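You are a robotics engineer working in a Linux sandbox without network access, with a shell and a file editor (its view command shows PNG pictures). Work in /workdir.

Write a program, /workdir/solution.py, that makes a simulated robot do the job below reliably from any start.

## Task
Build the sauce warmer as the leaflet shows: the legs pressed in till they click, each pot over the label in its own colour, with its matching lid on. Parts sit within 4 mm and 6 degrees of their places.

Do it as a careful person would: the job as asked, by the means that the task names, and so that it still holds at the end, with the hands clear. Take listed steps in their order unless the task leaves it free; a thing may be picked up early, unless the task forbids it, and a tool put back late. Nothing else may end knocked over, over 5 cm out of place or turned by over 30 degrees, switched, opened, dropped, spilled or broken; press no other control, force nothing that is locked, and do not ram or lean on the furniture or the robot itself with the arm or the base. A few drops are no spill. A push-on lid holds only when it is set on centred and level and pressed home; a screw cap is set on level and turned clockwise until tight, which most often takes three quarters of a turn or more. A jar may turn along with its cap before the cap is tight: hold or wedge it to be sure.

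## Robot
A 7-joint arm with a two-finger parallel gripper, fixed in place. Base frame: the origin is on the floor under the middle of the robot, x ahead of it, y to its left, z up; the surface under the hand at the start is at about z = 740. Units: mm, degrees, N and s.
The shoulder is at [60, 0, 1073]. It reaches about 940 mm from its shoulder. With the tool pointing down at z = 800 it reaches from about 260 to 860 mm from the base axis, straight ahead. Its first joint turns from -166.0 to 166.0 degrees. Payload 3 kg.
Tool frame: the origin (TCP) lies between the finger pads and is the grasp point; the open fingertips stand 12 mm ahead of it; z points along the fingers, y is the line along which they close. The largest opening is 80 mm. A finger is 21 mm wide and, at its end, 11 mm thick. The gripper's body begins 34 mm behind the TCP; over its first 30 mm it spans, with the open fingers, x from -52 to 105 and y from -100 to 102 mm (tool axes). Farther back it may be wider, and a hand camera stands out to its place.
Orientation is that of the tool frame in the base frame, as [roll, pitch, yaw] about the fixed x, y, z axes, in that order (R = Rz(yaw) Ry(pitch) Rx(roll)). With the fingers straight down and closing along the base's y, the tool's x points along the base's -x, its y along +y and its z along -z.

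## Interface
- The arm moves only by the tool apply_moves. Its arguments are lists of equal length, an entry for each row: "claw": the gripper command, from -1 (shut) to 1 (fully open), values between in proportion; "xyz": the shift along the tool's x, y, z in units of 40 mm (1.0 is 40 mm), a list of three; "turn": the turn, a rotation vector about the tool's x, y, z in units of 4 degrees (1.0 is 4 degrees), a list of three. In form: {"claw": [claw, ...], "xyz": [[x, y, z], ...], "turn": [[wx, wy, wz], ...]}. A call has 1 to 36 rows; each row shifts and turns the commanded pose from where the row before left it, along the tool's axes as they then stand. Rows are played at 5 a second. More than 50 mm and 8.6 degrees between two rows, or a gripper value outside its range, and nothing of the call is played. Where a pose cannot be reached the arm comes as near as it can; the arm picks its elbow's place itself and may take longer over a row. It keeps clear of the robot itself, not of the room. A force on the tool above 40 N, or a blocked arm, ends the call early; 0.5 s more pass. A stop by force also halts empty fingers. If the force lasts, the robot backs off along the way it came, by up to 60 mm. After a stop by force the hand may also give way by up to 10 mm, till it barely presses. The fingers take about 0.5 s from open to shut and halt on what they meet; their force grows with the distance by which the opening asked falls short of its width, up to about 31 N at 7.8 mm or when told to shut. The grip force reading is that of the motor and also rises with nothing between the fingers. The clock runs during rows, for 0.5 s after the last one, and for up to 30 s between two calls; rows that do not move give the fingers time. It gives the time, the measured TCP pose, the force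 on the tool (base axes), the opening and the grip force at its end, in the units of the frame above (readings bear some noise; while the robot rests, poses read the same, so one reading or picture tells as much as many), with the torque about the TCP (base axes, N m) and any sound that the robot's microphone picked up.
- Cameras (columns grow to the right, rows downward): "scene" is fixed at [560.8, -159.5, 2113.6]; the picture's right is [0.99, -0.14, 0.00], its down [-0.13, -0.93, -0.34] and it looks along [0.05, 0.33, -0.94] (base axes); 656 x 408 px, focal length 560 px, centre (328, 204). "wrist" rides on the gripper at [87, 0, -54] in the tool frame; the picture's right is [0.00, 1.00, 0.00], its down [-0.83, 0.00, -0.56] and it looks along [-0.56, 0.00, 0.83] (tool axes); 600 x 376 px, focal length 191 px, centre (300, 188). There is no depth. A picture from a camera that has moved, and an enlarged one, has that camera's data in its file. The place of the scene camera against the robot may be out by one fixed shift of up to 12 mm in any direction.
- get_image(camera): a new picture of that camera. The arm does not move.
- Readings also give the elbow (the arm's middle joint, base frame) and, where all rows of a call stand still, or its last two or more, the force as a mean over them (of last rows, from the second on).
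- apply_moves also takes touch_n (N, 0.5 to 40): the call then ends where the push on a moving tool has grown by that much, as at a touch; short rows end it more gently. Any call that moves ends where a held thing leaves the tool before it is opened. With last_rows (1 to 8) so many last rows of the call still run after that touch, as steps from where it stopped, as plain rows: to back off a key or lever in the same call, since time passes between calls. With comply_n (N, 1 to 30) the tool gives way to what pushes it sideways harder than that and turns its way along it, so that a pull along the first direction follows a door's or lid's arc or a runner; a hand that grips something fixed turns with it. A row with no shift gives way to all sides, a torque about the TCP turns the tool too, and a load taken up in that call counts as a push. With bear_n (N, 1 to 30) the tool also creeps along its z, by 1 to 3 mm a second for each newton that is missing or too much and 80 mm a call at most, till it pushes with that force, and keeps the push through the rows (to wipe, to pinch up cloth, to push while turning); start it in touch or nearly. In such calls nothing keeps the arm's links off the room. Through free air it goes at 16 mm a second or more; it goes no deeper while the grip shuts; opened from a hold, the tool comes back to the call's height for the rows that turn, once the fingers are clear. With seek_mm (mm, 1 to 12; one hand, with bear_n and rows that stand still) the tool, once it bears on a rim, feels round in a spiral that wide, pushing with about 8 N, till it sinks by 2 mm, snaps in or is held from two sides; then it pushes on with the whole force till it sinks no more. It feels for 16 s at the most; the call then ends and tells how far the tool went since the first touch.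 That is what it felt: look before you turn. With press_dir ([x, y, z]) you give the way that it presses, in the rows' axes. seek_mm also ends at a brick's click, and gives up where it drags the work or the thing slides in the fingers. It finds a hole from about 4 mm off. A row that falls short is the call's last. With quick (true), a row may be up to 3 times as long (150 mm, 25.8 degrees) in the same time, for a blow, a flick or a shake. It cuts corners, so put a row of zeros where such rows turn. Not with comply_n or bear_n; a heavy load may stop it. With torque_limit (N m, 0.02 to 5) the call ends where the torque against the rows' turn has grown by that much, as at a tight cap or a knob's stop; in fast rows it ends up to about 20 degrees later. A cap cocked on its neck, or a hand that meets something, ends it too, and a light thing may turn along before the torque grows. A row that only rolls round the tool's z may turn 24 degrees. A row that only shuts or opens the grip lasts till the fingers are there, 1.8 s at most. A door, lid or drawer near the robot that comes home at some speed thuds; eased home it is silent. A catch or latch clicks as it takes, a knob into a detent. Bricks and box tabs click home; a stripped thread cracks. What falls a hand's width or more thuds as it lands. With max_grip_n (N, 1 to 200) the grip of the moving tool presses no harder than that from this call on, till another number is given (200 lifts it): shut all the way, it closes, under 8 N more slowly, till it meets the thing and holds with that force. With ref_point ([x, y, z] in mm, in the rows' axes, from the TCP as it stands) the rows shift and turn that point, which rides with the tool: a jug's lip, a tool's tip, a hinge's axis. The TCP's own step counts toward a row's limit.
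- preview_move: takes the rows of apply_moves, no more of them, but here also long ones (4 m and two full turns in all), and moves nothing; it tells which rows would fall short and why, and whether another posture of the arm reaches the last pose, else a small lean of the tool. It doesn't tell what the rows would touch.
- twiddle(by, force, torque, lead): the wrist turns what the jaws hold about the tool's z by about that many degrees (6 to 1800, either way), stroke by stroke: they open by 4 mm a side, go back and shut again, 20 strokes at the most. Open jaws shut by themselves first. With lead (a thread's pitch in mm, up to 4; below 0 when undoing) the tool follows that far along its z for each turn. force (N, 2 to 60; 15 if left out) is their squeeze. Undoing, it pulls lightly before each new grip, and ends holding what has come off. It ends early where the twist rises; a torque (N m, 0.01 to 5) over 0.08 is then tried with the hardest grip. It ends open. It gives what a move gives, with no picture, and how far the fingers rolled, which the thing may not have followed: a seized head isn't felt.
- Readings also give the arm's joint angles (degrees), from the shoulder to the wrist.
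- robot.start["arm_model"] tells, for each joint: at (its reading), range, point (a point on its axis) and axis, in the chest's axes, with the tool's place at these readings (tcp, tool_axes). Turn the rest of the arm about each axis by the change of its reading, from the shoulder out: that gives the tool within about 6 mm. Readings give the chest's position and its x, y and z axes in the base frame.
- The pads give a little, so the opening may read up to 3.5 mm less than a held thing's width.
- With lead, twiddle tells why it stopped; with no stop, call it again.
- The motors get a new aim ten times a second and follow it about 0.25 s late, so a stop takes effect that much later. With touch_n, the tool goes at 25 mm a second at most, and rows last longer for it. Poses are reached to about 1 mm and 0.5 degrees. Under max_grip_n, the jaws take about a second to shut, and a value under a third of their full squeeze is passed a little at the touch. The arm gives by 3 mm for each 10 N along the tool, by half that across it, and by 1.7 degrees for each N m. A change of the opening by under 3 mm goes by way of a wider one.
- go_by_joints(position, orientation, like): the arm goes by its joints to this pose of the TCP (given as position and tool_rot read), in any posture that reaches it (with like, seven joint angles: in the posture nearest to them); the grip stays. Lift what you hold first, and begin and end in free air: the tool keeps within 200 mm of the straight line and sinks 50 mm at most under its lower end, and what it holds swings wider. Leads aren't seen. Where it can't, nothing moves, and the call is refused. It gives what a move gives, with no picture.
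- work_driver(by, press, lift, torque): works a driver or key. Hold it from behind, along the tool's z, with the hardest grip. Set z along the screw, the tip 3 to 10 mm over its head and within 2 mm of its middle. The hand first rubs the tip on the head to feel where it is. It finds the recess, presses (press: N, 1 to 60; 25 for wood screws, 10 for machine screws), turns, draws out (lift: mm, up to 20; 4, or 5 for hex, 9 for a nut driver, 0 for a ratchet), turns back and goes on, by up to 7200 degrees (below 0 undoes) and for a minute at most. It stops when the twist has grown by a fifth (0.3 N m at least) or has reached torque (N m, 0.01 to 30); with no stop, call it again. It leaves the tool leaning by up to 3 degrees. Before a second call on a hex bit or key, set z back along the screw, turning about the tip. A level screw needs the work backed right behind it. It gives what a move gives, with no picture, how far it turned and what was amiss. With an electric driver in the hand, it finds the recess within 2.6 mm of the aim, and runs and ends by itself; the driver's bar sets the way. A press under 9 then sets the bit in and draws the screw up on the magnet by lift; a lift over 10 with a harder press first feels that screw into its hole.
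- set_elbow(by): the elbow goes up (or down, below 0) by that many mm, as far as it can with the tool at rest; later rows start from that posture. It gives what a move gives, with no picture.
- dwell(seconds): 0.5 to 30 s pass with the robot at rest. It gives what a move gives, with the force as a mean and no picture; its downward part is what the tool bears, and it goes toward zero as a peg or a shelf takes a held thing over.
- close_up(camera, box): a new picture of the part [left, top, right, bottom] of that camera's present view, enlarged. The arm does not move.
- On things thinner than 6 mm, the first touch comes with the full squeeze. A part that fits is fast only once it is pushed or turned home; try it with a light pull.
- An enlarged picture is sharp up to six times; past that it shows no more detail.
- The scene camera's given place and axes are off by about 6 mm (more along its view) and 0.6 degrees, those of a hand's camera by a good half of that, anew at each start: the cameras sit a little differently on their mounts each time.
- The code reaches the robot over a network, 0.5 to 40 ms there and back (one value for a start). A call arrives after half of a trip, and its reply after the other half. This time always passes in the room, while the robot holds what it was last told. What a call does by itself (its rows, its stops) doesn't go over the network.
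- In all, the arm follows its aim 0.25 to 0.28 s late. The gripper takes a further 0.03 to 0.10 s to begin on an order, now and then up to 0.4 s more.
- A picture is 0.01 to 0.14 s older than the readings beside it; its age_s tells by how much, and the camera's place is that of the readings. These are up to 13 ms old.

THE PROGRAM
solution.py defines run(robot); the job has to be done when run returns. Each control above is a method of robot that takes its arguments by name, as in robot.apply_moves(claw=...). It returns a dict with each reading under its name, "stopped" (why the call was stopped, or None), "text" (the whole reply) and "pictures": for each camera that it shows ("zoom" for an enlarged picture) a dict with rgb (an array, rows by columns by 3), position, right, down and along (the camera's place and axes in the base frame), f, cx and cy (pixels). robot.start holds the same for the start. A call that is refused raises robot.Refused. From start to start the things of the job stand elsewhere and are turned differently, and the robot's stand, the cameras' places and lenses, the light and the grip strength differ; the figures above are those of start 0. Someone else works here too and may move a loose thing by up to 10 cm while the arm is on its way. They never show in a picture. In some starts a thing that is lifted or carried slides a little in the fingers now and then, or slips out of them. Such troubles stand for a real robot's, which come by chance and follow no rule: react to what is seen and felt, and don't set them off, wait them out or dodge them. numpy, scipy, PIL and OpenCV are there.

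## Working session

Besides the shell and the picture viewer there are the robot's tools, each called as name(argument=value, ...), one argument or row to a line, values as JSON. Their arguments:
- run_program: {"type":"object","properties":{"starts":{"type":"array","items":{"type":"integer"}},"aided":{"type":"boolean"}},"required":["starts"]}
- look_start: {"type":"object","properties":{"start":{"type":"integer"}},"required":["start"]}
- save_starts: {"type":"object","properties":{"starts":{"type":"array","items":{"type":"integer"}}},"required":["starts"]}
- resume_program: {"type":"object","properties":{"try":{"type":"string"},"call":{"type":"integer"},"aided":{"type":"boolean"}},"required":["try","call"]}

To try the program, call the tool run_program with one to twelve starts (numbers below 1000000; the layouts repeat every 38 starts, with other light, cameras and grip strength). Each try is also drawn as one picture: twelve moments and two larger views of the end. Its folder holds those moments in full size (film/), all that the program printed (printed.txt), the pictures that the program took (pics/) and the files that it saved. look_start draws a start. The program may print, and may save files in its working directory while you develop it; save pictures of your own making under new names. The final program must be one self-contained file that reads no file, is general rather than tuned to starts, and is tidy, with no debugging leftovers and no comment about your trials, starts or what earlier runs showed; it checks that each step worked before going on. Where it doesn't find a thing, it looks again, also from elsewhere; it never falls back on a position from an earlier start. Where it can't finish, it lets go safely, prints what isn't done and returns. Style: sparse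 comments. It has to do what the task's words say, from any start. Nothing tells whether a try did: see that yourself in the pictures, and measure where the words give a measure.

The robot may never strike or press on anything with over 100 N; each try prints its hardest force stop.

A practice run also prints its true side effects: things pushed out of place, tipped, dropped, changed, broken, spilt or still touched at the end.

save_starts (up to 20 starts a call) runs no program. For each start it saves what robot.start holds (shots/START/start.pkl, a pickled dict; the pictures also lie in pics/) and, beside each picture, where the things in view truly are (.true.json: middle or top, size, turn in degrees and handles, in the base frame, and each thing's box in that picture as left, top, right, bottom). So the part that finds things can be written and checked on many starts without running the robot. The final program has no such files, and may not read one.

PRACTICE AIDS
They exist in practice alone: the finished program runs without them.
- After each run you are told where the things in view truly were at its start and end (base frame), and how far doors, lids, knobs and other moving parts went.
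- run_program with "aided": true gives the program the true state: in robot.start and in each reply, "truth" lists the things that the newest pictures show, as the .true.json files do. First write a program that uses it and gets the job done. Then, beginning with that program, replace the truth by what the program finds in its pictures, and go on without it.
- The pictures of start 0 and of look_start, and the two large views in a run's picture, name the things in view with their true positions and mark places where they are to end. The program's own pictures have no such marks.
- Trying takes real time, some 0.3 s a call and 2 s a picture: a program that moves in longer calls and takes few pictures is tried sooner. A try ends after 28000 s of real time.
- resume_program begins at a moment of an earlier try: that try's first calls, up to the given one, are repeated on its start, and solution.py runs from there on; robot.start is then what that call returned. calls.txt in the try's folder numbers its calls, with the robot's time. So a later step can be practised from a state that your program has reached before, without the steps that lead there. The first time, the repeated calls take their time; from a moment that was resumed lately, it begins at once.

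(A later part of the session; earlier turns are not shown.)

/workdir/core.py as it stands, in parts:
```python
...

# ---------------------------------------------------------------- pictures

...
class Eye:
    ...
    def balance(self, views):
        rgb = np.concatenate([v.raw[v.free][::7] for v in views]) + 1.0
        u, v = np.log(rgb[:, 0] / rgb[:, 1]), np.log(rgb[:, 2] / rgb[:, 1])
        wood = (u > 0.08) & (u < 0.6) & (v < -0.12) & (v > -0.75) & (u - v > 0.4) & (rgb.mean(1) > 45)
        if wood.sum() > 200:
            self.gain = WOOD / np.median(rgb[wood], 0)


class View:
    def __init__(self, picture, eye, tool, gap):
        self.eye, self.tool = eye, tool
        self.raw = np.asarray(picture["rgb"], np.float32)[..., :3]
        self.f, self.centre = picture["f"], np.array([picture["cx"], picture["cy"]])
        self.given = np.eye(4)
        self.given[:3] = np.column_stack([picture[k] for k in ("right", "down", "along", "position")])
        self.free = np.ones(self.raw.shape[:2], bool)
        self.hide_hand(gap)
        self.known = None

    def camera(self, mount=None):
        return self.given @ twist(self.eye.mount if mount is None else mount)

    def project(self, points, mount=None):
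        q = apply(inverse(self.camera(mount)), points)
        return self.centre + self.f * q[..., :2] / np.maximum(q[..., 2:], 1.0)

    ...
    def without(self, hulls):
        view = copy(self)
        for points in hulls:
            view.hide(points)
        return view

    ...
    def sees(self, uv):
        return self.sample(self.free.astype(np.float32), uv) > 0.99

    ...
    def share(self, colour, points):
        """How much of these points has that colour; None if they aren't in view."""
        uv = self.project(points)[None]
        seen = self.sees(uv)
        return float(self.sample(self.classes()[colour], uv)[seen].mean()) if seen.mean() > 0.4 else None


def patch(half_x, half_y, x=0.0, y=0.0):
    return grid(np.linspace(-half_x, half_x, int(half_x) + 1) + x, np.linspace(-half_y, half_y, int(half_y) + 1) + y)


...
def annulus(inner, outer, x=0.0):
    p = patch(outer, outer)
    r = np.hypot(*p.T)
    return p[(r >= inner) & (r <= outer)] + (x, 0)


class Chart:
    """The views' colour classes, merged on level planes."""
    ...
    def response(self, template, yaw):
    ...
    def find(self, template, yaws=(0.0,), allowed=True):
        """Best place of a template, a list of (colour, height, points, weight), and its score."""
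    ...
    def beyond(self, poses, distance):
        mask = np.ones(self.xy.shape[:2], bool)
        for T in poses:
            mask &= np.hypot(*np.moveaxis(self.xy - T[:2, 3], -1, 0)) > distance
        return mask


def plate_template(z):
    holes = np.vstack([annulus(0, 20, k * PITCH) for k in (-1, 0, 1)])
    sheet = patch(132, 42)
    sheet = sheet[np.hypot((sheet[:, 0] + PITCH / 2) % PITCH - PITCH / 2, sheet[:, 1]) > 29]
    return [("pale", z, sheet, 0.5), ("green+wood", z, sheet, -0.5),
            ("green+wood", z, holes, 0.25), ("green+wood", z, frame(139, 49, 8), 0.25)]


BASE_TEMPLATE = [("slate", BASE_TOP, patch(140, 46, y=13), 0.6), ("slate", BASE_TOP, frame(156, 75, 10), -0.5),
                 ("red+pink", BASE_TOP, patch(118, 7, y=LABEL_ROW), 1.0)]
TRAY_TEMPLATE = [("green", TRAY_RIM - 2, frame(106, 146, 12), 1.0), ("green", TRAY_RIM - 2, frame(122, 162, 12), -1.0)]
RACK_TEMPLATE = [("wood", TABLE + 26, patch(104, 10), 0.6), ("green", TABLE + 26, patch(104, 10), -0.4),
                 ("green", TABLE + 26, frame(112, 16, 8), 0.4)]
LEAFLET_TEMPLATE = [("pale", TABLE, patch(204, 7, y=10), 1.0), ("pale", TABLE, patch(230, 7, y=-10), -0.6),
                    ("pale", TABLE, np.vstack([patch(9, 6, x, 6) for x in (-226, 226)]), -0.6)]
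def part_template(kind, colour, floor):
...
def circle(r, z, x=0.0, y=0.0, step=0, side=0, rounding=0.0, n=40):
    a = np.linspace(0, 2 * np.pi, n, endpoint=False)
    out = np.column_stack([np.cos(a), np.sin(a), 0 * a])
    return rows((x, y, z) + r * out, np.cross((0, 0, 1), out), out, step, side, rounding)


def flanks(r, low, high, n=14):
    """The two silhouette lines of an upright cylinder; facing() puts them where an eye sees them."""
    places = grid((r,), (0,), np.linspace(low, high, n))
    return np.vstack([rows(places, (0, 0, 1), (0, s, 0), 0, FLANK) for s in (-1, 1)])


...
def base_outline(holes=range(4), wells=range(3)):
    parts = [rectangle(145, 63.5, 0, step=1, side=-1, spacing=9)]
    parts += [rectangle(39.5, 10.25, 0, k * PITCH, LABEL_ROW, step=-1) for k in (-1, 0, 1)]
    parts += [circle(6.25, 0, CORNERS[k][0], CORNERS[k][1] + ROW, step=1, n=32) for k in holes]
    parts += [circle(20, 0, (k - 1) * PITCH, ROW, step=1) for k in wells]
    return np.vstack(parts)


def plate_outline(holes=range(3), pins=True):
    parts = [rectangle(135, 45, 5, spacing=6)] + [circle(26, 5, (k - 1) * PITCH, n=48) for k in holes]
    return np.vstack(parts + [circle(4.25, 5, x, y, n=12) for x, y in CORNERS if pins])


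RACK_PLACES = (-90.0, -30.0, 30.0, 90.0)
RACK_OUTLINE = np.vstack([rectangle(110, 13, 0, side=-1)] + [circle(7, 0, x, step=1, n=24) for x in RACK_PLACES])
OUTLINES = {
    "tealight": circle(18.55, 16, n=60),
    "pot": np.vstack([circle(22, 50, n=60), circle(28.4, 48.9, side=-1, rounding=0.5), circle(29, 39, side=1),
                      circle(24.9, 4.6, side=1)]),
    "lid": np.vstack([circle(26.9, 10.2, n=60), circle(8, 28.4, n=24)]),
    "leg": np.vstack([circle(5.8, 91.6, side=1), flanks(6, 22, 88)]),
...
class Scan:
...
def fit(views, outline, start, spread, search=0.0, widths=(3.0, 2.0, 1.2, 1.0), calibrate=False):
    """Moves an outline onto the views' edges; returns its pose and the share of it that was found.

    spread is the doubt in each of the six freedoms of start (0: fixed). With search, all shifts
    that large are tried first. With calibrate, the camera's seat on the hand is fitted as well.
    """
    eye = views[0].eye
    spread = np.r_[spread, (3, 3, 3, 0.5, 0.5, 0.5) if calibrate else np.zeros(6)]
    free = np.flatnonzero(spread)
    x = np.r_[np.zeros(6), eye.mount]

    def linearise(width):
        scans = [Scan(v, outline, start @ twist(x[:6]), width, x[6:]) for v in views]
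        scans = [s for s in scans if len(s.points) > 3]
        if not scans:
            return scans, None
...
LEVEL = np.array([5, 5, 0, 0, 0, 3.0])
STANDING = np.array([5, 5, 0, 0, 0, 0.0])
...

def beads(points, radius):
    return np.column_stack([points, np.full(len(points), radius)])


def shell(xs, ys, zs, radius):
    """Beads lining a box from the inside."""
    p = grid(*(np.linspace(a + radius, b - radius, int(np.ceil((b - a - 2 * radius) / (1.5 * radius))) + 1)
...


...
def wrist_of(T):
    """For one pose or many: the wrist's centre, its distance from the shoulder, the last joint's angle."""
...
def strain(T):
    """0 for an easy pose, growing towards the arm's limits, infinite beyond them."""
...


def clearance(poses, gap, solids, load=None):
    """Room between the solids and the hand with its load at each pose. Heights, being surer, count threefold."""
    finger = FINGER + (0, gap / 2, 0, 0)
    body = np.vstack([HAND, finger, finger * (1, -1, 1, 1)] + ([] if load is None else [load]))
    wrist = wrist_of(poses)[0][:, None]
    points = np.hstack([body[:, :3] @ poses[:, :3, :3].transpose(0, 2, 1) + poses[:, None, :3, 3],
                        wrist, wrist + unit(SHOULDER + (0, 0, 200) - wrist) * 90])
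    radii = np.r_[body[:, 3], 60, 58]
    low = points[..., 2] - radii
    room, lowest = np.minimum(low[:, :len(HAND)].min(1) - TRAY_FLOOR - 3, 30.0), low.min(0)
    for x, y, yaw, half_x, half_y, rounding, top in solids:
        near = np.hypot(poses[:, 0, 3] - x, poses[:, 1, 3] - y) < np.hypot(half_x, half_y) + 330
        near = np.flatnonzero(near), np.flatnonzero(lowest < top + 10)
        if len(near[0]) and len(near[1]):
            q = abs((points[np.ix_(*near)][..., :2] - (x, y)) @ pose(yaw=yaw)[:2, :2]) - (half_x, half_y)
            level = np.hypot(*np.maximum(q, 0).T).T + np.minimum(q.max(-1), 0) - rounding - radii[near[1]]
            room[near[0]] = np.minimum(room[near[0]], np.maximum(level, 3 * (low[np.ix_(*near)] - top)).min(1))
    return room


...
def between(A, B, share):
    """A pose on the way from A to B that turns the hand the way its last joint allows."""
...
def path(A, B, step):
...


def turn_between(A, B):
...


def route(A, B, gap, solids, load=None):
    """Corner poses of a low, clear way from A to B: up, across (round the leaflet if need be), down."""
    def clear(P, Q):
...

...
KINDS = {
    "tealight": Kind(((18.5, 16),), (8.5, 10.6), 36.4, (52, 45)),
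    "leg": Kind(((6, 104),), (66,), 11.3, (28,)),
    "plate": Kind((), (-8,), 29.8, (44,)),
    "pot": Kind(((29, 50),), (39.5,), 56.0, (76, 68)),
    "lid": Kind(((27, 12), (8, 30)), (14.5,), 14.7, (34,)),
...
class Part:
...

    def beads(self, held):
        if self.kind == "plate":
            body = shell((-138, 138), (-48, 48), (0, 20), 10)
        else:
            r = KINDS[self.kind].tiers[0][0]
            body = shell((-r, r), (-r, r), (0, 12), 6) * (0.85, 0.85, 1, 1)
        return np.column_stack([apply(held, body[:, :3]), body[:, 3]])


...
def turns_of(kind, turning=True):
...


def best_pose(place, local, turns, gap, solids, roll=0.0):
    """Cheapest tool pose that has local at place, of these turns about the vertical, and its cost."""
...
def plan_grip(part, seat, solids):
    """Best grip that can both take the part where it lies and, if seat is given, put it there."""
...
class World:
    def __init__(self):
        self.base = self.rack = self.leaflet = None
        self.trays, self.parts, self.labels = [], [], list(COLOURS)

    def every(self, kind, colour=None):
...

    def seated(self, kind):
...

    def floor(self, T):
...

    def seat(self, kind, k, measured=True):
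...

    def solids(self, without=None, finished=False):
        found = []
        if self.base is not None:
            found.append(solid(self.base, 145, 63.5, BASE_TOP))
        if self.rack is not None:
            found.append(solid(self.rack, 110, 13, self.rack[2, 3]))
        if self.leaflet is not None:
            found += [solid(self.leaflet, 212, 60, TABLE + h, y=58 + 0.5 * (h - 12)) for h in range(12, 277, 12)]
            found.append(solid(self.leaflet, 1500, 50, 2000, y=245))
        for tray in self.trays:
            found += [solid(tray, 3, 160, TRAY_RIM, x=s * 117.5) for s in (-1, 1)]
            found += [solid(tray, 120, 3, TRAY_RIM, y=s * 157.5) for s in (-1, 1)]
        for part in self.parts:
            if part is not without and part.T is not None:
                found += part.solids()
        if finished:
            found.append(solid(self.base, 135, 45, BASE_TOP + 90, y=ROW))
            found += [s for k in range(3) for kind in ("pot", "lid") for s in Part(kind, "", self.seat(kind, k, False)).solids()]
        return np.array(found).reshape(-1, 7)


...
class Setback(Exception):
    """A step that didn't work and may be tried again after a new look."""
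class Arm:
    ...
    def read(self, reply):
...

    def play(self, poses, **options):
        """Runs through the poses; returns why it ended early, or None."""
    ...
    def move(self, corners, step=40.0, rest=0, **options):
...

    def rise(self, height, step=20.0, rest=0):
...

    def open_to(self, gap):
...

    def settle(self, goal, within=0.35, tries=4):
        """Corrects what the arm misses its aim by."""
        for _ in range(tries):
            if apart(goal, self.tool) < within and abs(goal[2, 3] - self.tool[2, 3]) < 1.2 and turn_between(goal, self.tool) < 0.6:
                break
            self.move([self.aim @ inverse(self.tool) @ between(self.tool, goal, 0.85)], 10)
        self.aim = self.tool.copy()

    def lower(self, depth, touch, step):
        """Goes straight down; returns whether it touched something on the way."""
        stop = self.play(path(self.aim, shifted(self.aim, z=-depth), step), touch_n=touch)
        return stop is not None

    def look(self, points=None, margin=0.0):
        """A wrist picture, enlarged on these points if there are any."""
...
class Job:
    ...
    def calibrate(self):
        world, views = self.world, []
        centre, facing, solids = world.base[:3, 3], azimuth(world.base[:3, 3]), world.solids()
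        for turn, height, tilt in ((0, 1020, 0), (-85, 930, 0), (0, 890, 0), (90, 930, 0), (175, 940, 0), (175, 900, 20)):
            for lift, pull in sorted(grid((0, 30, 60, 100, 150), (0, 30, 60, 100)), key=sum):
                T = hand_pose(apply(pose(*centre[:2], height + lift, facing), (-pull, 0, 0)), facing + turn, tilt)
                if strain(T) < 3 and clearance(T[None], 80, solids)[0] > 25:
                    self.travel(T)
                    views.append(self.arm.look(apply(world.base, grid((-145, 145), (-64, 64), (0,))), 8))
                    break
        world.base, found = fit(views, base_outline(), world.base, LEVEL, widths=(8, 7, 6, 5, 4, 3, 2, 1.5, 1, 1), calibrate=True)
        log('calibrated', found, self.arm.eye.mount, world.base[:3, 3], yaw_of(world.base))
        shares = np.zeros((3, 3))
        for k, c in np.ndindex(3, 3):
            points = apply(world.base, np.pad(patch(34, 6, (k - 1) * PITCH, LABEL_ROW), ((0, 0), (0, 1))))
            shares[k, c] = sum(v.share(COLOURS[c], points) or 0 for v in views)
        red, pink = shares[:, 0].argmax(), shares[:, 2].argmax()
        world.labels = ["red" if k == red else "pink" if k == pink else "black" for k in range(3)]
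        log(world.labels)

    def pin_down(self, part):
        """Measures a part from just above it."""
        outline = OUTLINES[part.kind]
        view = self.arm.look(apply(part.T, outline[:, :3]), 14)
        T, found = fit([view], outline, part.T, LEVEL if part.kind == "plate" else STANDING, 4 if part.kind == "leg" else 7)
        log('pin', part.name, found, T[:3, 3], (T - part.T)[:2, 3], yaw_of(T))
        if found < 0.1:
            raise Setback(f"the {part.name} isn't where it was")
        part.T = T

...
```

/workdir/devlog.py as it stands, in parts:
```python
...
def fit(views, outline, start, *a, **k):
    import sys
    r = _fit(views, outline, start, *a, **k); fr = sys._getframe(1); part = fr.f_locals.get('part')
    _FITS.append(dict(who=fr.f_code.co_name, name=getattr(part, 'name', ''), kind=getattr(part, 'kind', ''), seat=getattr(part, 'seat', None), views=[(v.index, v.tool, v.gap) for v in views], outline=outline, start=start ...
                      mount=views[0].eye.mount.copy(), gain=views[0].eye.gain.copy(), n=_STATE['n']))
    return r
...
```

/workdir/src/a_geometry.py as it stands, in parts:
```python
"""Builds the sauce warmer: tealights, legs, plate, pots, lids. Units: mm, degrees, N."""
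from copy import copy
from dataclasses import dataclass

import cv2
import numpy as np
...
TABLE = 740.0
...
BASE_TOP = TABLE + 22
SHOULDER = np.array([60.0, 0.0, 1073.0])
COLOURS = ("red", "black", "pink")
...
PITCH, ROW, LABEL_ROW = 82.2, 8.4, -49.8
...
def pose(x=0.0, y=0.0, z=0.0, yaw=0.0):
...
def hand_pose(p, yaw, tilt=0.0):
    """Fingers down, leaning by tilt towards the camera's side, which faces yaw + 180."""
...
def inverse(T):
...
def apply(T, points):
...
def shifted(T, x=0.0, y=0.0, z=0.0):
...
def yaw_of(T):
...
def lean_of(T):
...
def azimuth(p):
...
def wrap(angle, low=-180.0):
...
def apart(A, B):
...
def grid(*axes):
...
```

View /workdir/tmp/h.png

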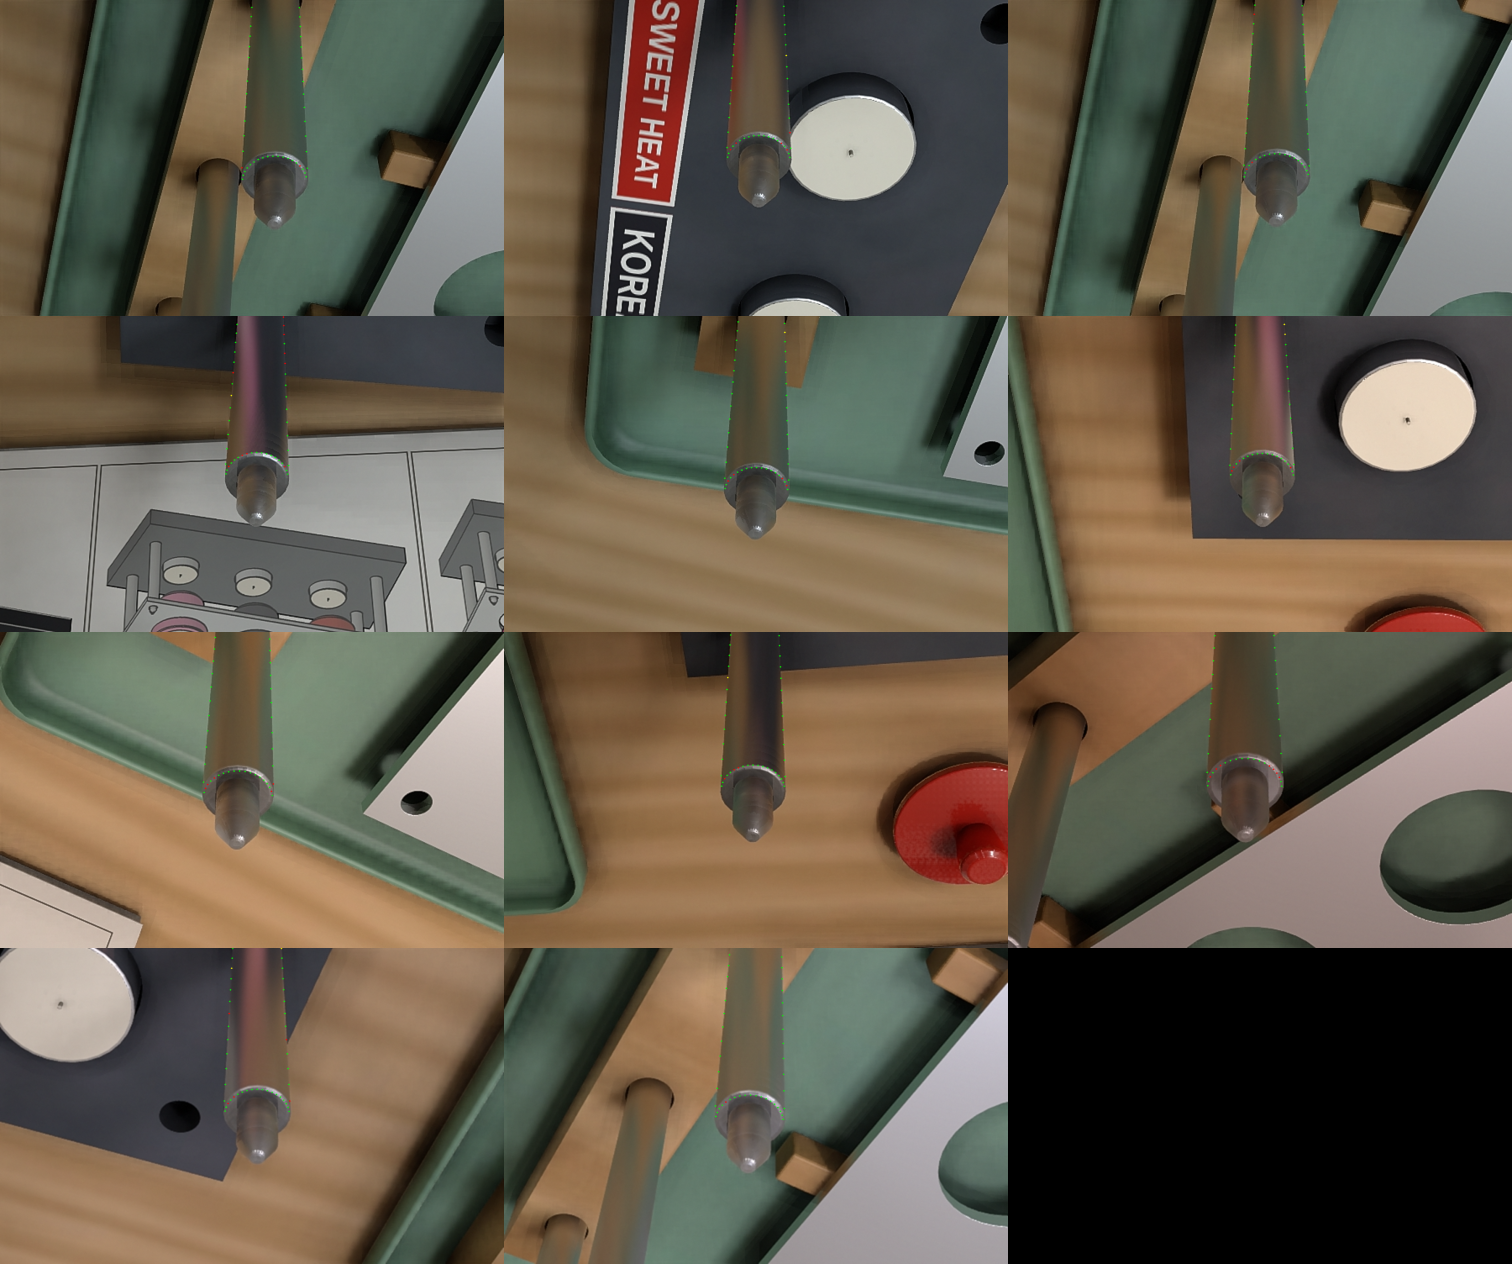

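```bash
cd /workdir && python3 - <<'E'
def sub(f,a,b,n=1):
    s=open(f).read(); assert s.count(a)>=1,(f,a); open(f,'w').write(s.replace(a,b,n))
s=open('src/e_arm.py').read()
a=s.index('    def settle'); b=s.index('    def lower')
s=s[:a]+'''    def settle(self, goal, within=0.6, step=10.0):
        """Goes to a pose and takes out what the arm misses it by."""
        for gain in (0.7, 0.5, 0.4):
            self.move([goal], step, 1)
            self.aim = between(self.aim, self.tool, gain)
            if apart(goal, self.tool) < within and abs(goal[2, 3] - self.tool[2, 3]) < 1.2 and turn_between(goal, self.tool) < 0.7:
                break

'''+s[b:]
s=s.replace('''        stop = self.play(path(self.aim, shifted(self.aim, z=-depth), step), touch_n=touch)
        return stop is not None
''','''        return self.play(path(self.aim, shifted(self.aim, z=-depth), step), touch_n=touch) is not None
''')
open('src/e_arm.py','w').write(s)

sub('src/d_planner.py','''def beads(points''','''def distance(points, solid):
    """From points to a solid's side, seen from above."""
    x, y, yaw, half_x, half_y, rounding, _ = solid
    q = abs((points[..., :2] - (x, y)) @ pose(yaw=yaw)[:2, :2]) - (half_x, half_y)
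    return np.linalg.norm(np.maximum(q, 0), axis=-1) + np.minimum(q.max(-1), 0) - rounding


def beads(points''')
s=open('src/d_planner.py').read()
a=s.index('    for x, y, yaw, half_x, half_y, rounding, top in solids:'); b=s.index('    return room')
s=s[:a]+'''    for thing in solids:
        near = np.flatnonzero(distance(poses[:, :3, 3], thing) < 330), np.flatnonzero(lowest < thing[6] + 10)
        if len(near[0]) and len(near[1]):
            level = distance(points[np.ix_(*near)], thing) - radii[near[1]]
            room[near[0]] = np.minimum(room[near[0]], np.maximum(level, 3 * (low[np.ix_(*near)] - thing[6])).min(1))
'''+s[b:]
s=s.replace('''            body = shell((-138, 138), (-48, 48), (0, 20), 10)''','''            body = shell((-138, 138), (-48, 48), (-8, 12), 10)''')
s=s.replace('''body = shell((-r, r), (-r, r), (0, 12), 6) * (0.85, 0.85, 1, 1)''','''body = shell((-r, r), (-r, r), (-8, 4), 6) * (0.85, 0.85, 1, 1)''')
s=s.replace('''    def beads(self, held):''','''    def hull(self, T):
        if self.kind == "plate":
            return apply(T, grid((-137, 137), (-47, 47), (-2, 7)))
        return apply(T, np.vstack([circle(r + 2, z, n=12)[:, :3] for r, top in KINDS[self.kind].tiers for z in (0, top)]))

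    def beads(self, held):''')
s=s.replace('''    def solids(self, without=None, finished=False):''','''    def loose(self, *kinds):
        return [p for p in self.parts if p.kind in kinds and p.seat is None and p.T is not None]

    def move_warmer(self, change):
        self.base = change @ self.base
        for part in self.parts:
            if part.seat is not None:
                part.T = change @ part.T

    def solids(self, *without, finished=False):''')
s=s.replace('if part is not without and part.T is not None:','if part not in without and part.T is not None:')
open('src/d_planner.py','w').write(s)
E
cat > src/f_job.py <<'E'


# ---------------------------------------------------------------- finding things

SWEEPS = ([(35, 440, 0), (0, 440, 0), (-35, 440, 0), (-25, 650, 0), (0, 650, 0), (25, 650, 0)],
          [(48, 560, 80), (12, 540, 80), (-18, 540, -70), (-48, 560, -70)])
CLOSE_LOOKS = ((0, 1020, 0), (-85, 930, 0), (0, 890, 0), (90, 930, 0), (175, 940, 0), (175, 900, 20))
SMALL = ("tealight", "pot", "lid")


def log(*a):
    pass


class Scout:
    """Keeps the picture of the world up to date."""

    def __init__(self, robot):
        self.arm, self.world = Arm(robot), World()
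        scene = robot.start["pictures"]["scene"]
        position, along = np.array(scene["position"]), np.array(scene["along"])
        self.middle = position + along * (TABLE - position[2]) / along[2]
        self.chart = self.load = self.held = None

    def travel(self, goal, rest=2):
        load = None if self.load is None else self.load.beads(self.held)
        self.arm.move(route(self.arm.aim, goal, self.arm.gap, self.world.solids(self.load), load), 35, rest)

    def survey(self):
        """Finds everything, or finds it again; looks from other places too if something is missing."""
        world, views = self.world, []
        self.arm.rise(max(1090 - self.arm.aim[2, 3], 0), 30)
        for sweep in SWEEPS:
            for offset, radius, turn in sweep:
                yaw = azimuth(self.middle) + offset
                self.travel(hand_pose(apply(pose(*SHOULDER[:2], 1090, yaw), (radius, 0, 0)), yaw + turn))
                views.append(self.arm.look())
            if world.base is None:
                self.arm.eye.balance(views)
            if self.find_warmer(views):
                self.chart = Chart(views, world.base[:2, 3], 660, 3)
                self.find_trays(views)
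                self.find_parts(views)
                if all(part.T is not None for part in world.parts):
                    return
        if world.base is None:
            raise Setback("the base wasn't found")

    def find_warmer(self, views):
        world = self.world
        if world.base is not None and self.check_warmer(self.nearest(views, world.base)):
            return True
        chart = Chart(views, self.middle, 640, 5)
        base, score = chart.find(BASE_TEMPLATE, np.arange(0, 360, 8))
        leaflet, sure = chart.find(LEAFLET_TEMPLATE, np.arange(0, 360, 4))
        log('base', score, 'leaflet', sure)
        if score < 0.4:
            return False
        if sure > 0.4:
            world.leaflet = leaflet
        if world.base is not None:
            world.move_warmer(shifted(base, z=BASE_TOP) @ inverse(world.base))
            return self.check_warmer(self.look_round(), search=10)
        world.base = shifted(base, z=BASE_TOP)
        return self.calibrate(self.look_round())

    def look_round(self):
        """Close pictures of the warmer from several sides."""
        world, views = self.world, []
        facing, solids = azimuth(world.base[:3, 3]), world.solids()
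        for turn, height, tilt in CLOSE_LOOKS:
            for lift, pull in sorted(grid((0, 30, 60, 100, 150), (0, 30, 60, 100)), key=sum):
                T = hand_pose(apply(pose(*world.base[:2, 3], height + lift, facing), (-pull, 0, 0)), facing + turn, tilt)
                if strain(T) < 3 and clearance(T[None], 80, solids)[0] > 25:
                    self.travel(T)
                    views.append(self.arm.look(apply(world.base, grid((-145, 145), (-64, 64), (0,))), 8))
                    break
        return views

    def calibrate(self, views):
        """Measures the base and the camera's seat together, and reads the labels."""
        world = self.world
        world.base, found = fit(views, base_outline(), world.base, LEVEL, widths=(8, 7, 6, 5, 4, 3, 2, 1.5, 1, 1), calibrate=True)
        log('calibrated', found, self.arm.eye.mount, world.base[:3, 3], yaw_of(world.base))
        if found < 0.6:
            world.base, self.arm.eye.mount = None, np.zeros(6)
            return False
        labels = [apply(world.base, np.pad(patch(34, 6, k * PITCH, LABEL_ROW), ((0, 0), (0, 1)))) for k in (-1, 0, 1)]
        shares = {c: [sum(v.share(c, points) or 0 for v in views) for points in labels] for c in COLOURS}
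        world.labels = max(permutations(COLOURS), key=lambda order: sum(shares[c][k] for k, c in enumerate(order)))
        log(world.labels)
        return True

    def find_trays(self, views):
        world, chart = self.world, Chart(views, self.world.base[:2, 3], 660, 4)
        world.trays = []
        for _ in range(2):
            tray, score = chart.find(TRAY_TEMPLATE, np.arange(0, 180, 6), chart.beyond(world.trays, 230))
            log('tray', score, tray[:2, 3], yaw_of(tray))
            if score > 0.4:
                world.trays.append(tray)
        plate = world.every("plate")[0]
        if plate.seat is None and not self.confirm(plate, views):
            T, score = chart.find(plate_template(TABLE + 21), np.arange(0, 180, 6))
            plate.T = shifted(T, z=TABLE + 16)
            log('plate', score)
            if score < 0.4 or not self.confirm(plate, views):
                plate.T = None
        if plate.seat is None and plate.T is not None:
            rack, score = Chart(views, plate.T[:2, 3], 260, 2).find(RACK_TEMPLATE, yaw_of(plate.T) + np.arange(-6, 7, 3))
            rack, found = fit(self.nearest(views, rack, 3), RACK_OUTLINE, shifted(rack, z=TABLE + 26), LEVEL, 7)
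            log('rack', score, found, (inverse(plate.T) @ rack)[:2, 3])
            if score > 0.4:
                world.rack = rack

    def find_parts(self, views):
        world = self.world
        for part in world.loose(*SMALL):
            if not self.confirm(part, views):
                part.T = None
        for part in world.parts:
            if part.T is None and part.kind in SMALL:
                part.T = self.seek(part, views)
        if world.rack is not None:
            places = [world.rack @ pose(x, 0, -18) for x in RACK_PLACES]
            shares = [fit(self.nearest(views, T, 3), OUTLINES["leg"], T, STANDING / 5)[1] for T in places]
            log('legs', np.array(shares))
            legs = [leg for leg in world.every("leg") if leg.seat is None]
            for leg, k in zip(legs, np.argsort(shares)[::-1]):
                leg.T = places[k]

    @staticmethod
    def nearest(views, T, n=2):
        views = [v for v in views if v.sees(v.project(T[None, None, :3, 3])).all()]
        return sorted(views, key=lambda v: apart(v.camera(), T))[:n]

    def confirm(self, part, views):
        if part.T is None:
            return False
        T, found = fit(self.nearest(views, part.T), OUTLINES[part.kind], part.T, LEVEL if part.kind == "plate" else STANDING, 4)
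        log('confirm', part.name, found, T[:3, 3], (T - part.T)[:2, 3])
        if found > 0.5:
            part.T = T
        return found > 0.5

    def seek(self, part, views):
        taken = [p.T for p in self.world.parts if p.T is not None]
        best = (0.2, None)
        for _ in range(3):
            T, score = self.chart.find(part_template(part.kind, part.colour, TABLE + 2), allowed=self.chart.beyond(taken, 35))
            taken.append(T)
            if score > 0.3:
                T, found = fit(self.nearest(views, T), OUTLINES[part.kind], shifted(T, z=self.world.floor(T)), STANDING, 4)
                log('   candidate', part.name, score, found, T[:3, 3])
                best = max(best, (score * found * (found > 0.5), T), key=lambda b: b[0])
        log('seek', part.name, best[0], None if best[1] is None else best[1][:3, 3])
        return best[1]

    def pin_down(self, part, search=8):
        """Measures a part from just above it; returns how far it was from where it was thought to be."""
        outline = OUTLINES[part.kind]
        view = self.arm.look(apply(part.T, outline[:, :3]), search + 4)
        T, found = fit([view], outline, part.T, LEVEL if part.kind == "plate" else STANDING, search)
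        log('pin', part.name, found, T[:3, 3], (T - part.T)[:2, 3], yaw_of(T))
        if found < 0.4:
            raise Setback(f"the {part.name} isn't where it was")
        part.T, off = T, apart(T, part.T)
        return off

    def check_warmer(self, views, slack=1.0, search=4):
        """Measures the warmer by its uppermost flat part and follows it if it has moved by more than slack."""
        world = self.world
        plate = world.seated("plate").get(0)
        hulls = [p.hull(p.T) for kind in (("pot", "lid") if plate else ("leg",)) for p in world.seated(kind).values()]
        if self.load is not None:
            hulls.append(self.load.hull(self.arm.tool @ self.held))
        if plate:
            before, outline = plate.T, plate_outline(pins=False)
        else:
            before = world.base
            outline = base_outline([k for k in range(4) if k not in world.seated("leg")],
                                   [k for k in range(3) if k not in world.seated("tealight")])
        T, found = fit([v.without(hulls) for v in views], outline, before, LEVEL * (1, 1, 1, 1, 1, 0.3), search)
        log('warmer', found, (T - before)[:2, 3], wrap(yaw_of(T) - yaw_of(before)))
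        if found > 0.45 and max(apart(T @ pose(x), before @ pose(x)) for x in (-110, 110)) > slack:
            world.move_warmer(T @ inverse(before))
        return found > 0.45
E
cat > src/g_job.py <<'E'


# ---------------------------------------------------------------- the job

STEPS = [(kind, k) for kind, n in (("tealight", 3), ("leg", 4), ("plate", 1), ("pot", 3), ("lid", 3)) for k in range(n)]
ENTRY = {"tealight": 6, "leg": 14, "plate": 12, "pot": 38, "lid": 7}
HELD_OUTLINES = dict(OUTLINES, leg=np.vstack([OUTLINES["leg"], circle(6, 0, side=1)]))
FEELS = [(0, 0)] * 3 + [(r * np.cos(a), r * np.sin(a)) for r, n in ((1.3, 6), (2.5, 10)) for a in np.arange(n) * 2 * np.pi / n]
AWKWARD = 9.0


class Job(Scout):
    def __init__(self, robot):
        super().__init__(robot)
        self.grip = None

    # ------------------------------------------------------------ handling

    def holding(self):
        return self.load is not None and abs(self.arm.gap - self.grip.width) < 3.5

    def check_hold(self):
        """Measures how the load sits between the fingers."""
        arm, part = self.arm, self.load
        if not self.holding():
            raise Setback(f"the {part.name} isn't held any more")
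        outline, expected = HELD_OUTLINES[part.kind], arm.tool @ self.held
        view = arm.look(apply(expected, outline[:, :3]), 8)
        spread = (2, 2, 1, 2, 2, 2) if part.kind == "plate" else (2, 0.3, 2, 0, 2, 0)
        T, found = fit([view], outline, expected, spread, 5)
        change = inverse(expected) @ T
        log('hold', part.name, found, change[:3, 3], Rotation.from_matrix(change[:3, :3]).as_rotvec(degrees=True))
        if found < 0.45:
            raise Setback(f"the {part.name} sits badly in the fingers")
        if part.kind in ("leg", "plate") or np.linalg.norm(change[:3, 3]) > 2.2 or lean_of(change) > 3.5:
            self.held = inverse(arm.tool) @ T

    def pick(self, part, target):
        arm, world = self.arm, self.world
        height = 130 if part.kind == "plate" else 70
        for _ in range(3):
            cost, grip = plan_grip(part, target, world.solids(part))
            if grip is None:
                raise Setback(f"there is no room to grip the {part.name}")
            log('grip', part.name, cost, 'tilt', np.degrees(np.arcsin(grip.tool[2, 0])), np.array(wrist_of(grip.tool)[1:]), grip.opening, grip.local[:3, 3])
            arm.claw, relative = grip.opening / 40 - 1, inverse(part.T) @ grip.tool
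            self.travel(shifted(grip.tool, z=height))
            if self.pin_down(part) < 2.5:
                break
        goal = part.T @ relative
        arm.settle(shifted(goal, z=height - 25), 0.9, 20)
        if arm.lower(arm.aim[2, 3] - goal[2, 3], 5, 5) and arm.tool[2, 3] > goal[2, 3] + 1.5:
            raise Setback(f"the fingers met something above the {part.name}")
        if self.pin_down(part, 4) > 3.5:
            raise Setback(f"the {part.name} has moved")
        arm.open_to(0)
        log('at grip', (inverse(goal) @ arm.tool)[:3, 3], 'gap', arm.gap)
        held = inverse(arm.tool) @ part.T
        if part.kind != "plate":
            held[:3, :3] = inverse(grip.local)[:3, :3]
        held[1, 3] = inverse(grip.local)[1, 3]
        self.load, self.held, self.grip = part, held, grip
        if not self.holding():
            raise Setback(f"the {part.name} wasn't gripped")
        arm.rise(35, 12, 1)

    def bring(self, target, height):
        """Carries the load to above a place; returns the turn about the vertical that it is to have there."""
        part = self.load
        cost, tool = best_pose(target, inverse(self.held), turns_of(part.kind), self.grip.width + 10,
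                               self.world.solids(part), wrist_of(self.arm.tool)[2])
        if not np.isfinite(cost):
            raise Setback(f"there is no room to set the {part.name} down")
        self.travel(shifted(tool, z=height))
        return inverse(target) @ tool @ self.held

    def let_go(self, T, seat):
        part = self.load
        self.arm.open_to(self.grip.width + 14)
        part.T, part.seat, self.load = T, seat, None
        self.arm.rise(130 if part.kind == "plate" else 70, 15, 2)

    def insert(self, k):
        """Sets the load into its seat, feeling round for it if it lands on the rim."""
        arm, world, part = self.arm, self.world, self.load
        kind, entry = part.kind, ENTRY[part.kind]
        turn = self.bring(world.seat(kind, k), entry + 22)
        for n, offset in enumerate(FEELS):
            if n in (0, 2):
                arm.move([shifted(arm.aim, z=18 * (n > 0))], 10, 1)
                self.check_hold()
                if not self.check_warmer([arm.look()], 1.0 * (n == 0)):
                    raise Setback("the warmer isn't where it was")
            goal = world.seat(kind, k) @ turn @ inverse(self.held)
            arm.settle(shifted(goal, *offset, entry + 3))
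            log('above', n, (arm.tool - goal)[:3, 3])
            touched = arm.lower(entry + 12, 6, 2.5)
            log('set', part.name, touched, (arm.tool - goal)[:3, 3], arm.heard)
            if not self.holding():
                raise Setback(f"the {part.name} isn't held any more")
            if touched and arm.tool[2, 3] - goal[2, 3] < 2.5:
                break
            arm.rise(max(goal[2, 3] + entry + 3 - arm.aim[2, 3], 3), 6)
        else:
            raise Setback(f"the {part.name} doesn't go in")
        if kind == "lid" or kind == "leg" and "snap" not in arm.heard:
            arm.lower(8, 12, 1.5)
            log('pressed', part.name, (arm.tool - goal)[:3, 3], arm.heard)
        self.let_go(world.seat(kind, k) @ turn, k)
        try:
            if self.pin_down(part, 4) > 3:
                raise Setback(f"the {part.name} doesn't sit in its place")
        except Setback:
            part.seat = None
            raise

    def put_down(self, spot):
        arm = self.arm
        goal = spot @ self.bring(spot, 20) @ inverse(self.held)
        if not arm.lower(35, 5, 2.5) or arm.tool[2, 3] > goal[2, 3] + 10:
            raise Setback(f"the {self.load.name} found no footing")
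        self.let_go(pose(*(arm.tool @ self.held)[:2, 3], spot[2, 3]), None)

    # ------------------------------------------------------------ making room

    def free_spot(self, part):
        """The nearest bare place from which the part is easy to take, even beside the finished warmer."""
        world, chart = self.world, self.chart
        solids = world.solids(part, finished=True)
        spots = chart.xy[::7, ::7][chart.response([("wood", TABLE, annulus(0, 50), 1.0)], 0)[::7, ::7] > 0.85]
        spots = np.vstack([spots] + [apply(tray, grid((-60, 0, 60), (-100, -50, 0, 50, 100), (0,)))[:, :2] for tray in world.trays])
        room = np.min([distance(spots, thing) for thing in solids], 0)
        reach = np.linalg.norm(spots - SHOULDER[:2], axis=1)
        cost = np.linalg.norm(spots - part.T[:2, 3], axis=1) + 6 * np.maximum(90 - room, 0) + 3 * np.maximum(abs(reach - 500) - 150, 0)
        for xy in spots[room > 42][np.argsort(cost[room > 42])][:25]:
            spot = pose(*xy, world.floor(pose(*xy)))
            if plan_grip(Part(part.kind, "", spot), None, solids)[0] < 2 and plan_grip(part, spot, world.solids(part))[1]:
                return spot
        return None

    def set_aside(self, part):
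        spot = self.free_spot(part)
        log('aside', part.name, part.T[:2, 3], None if spot is None else spot[:3, 3])
        if spot is not None:
            self.pick(part, spot)
            self.put_down(spot)

    def clear_round_warmer(self):
        """Moves the pots and lids that the finished warmer would leave no room to take."""
        world = self.world
        for part in world.loose("pot", "lid"):
            later = plan_grip(part, None, world.solids(part, finished=True))[0]
            if later > AWKWARD and plan_grip(part, None, world.solids(part))[0] < later - 3:
                self.set_aside(part)

    def make_room(self, part, cost):
        """Moves the part to a handier place, or the neighbour that is in the way, if that helps."""
        world = self.world
        options = [(plan_grip(part, None, world.solids(part))[0], part)] if part.kind in SMALL else []
        for other in world.loose(*SMALL):
            if other is not part and apart(other.T, part.T) < 220:
                taking = plan_grip(other, None, world.solids(other))[0]
                options.append((max(taking, plan_grip(part, None, world.solids(part, other))[0]) + 1, other))
        easier, chosen = min(options, key=lambda o: o[0], default=(np.inf, None))
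        if easier < cost - 3:
            self.set_aside(chosen)

    # ------------------------------------------------------------ the leaflet's steps

    def remaining(self):
        return [(kind, k) for kind, k in STEPS if k not in self.world.seated(kind)]

    def colour_for(self, kind, k):
        return self.world.labels[k] if kind in ("pot", "lid") else ""

    def choose(self, kind, k):
        world = self.world
        parts = [p for p in world.loose(kind) if p.colour == self.colour_for(kind, k)]
        if not parts:
            raise Setback(f"no {Part(kind, self.colour_for(kind, k)).name} was found")
        return min(((plan_grip(p, world.seat(kind, k), world.solids(p))[0], p) for p in parts), key=lambda o: o[0])

    def do_step(self, kind, k):
        if kind in ("leg", "plate") and k == 0:
            self.clear_round_warmer()
        cost, part = self.choose(kind, k)
        for _ in range(2):
            if cost > AWKWARD:
                self.make_room(part, cost)
                cost, part = self.choose(kind, k)
        self.pick(part, self.world.seat(kind, k))
        self.insert(k)

    def free_hand(self):
        """Sets down what is still held, and lifts the open hand clear."""
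        arm, part = self.arm, self.load
        arm.play([arm.aim])
        if self.holding():
            arm.rise(40, 12)
            spot = self.free_spot(part) if part.kind in SMALL else None
            self.put_down(part.T if spot is None else spot)
        elif part is not None:
            self.load = None
            arm.open_to(self.grip.opening)
        arm.rise(60, 15)
        arm.claw = 1.0

    def build(self):
        setbacks = 0
        self.survey()
        while self.remaining():
            try:
                self.do_step(*self.remaining()[0])
            except Setback as setback:
                print("Setback:", setback)
                log("SETBACK", setback)
                setbacks += 1
                self.free_hand()
                if setbacks > 5:
                    raise
                self.survey()
        self.arm.rise(100, 30)


def run(robot):
    try:
        Job(robot).build()
        print("Done.")
    except Setback as setback:
        print("Not done:", setback)
E
mv src/f_job.py src/f_scout.py
python3 - <<'E'
def sub(f,a,b,n=1):
    s=open(f).read(); assert s.count(a)>=1,(f,a); open(f,'w').write(s.replace(a,b,n))
sub('/workdir/src/a_geometry.py','from dataclasses import dataclass\n','from dataclasses import dataclass\nfrom itertools import permutations\n')
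sub('/workdir/src/d_planner.py','''        self.trays, self.parts, self.labels = [], [], list(COLOURS)
''','''        self.trays, self.labels = [], COLOURS
        self.parts = [Part(kind, "") for kind in ["plate"] + ["leg"] * 4 + ["tealight"] * 3]
        self.parts += [Part(kind, colour) for kind in ("lid", "pot") for colour in COLOURS]
''')
sub('/workdir/src/c_edges.py','''    eye = views[0].eye
    spread =''','''    if not views:
        return start, 0.0
    eye = views[0].eye
    spread =''')
sub('/workdir/devlog.py','''part = fr.f_locals.get('part')
''','''part = fr.f_locals.get('part')
    if not views: return r
''')
E
python3 build.py devlog.py && python3 -c "import core" && python3 -m pyflakes core.py 2>/dev/null | head
```

```text
(no output)
```

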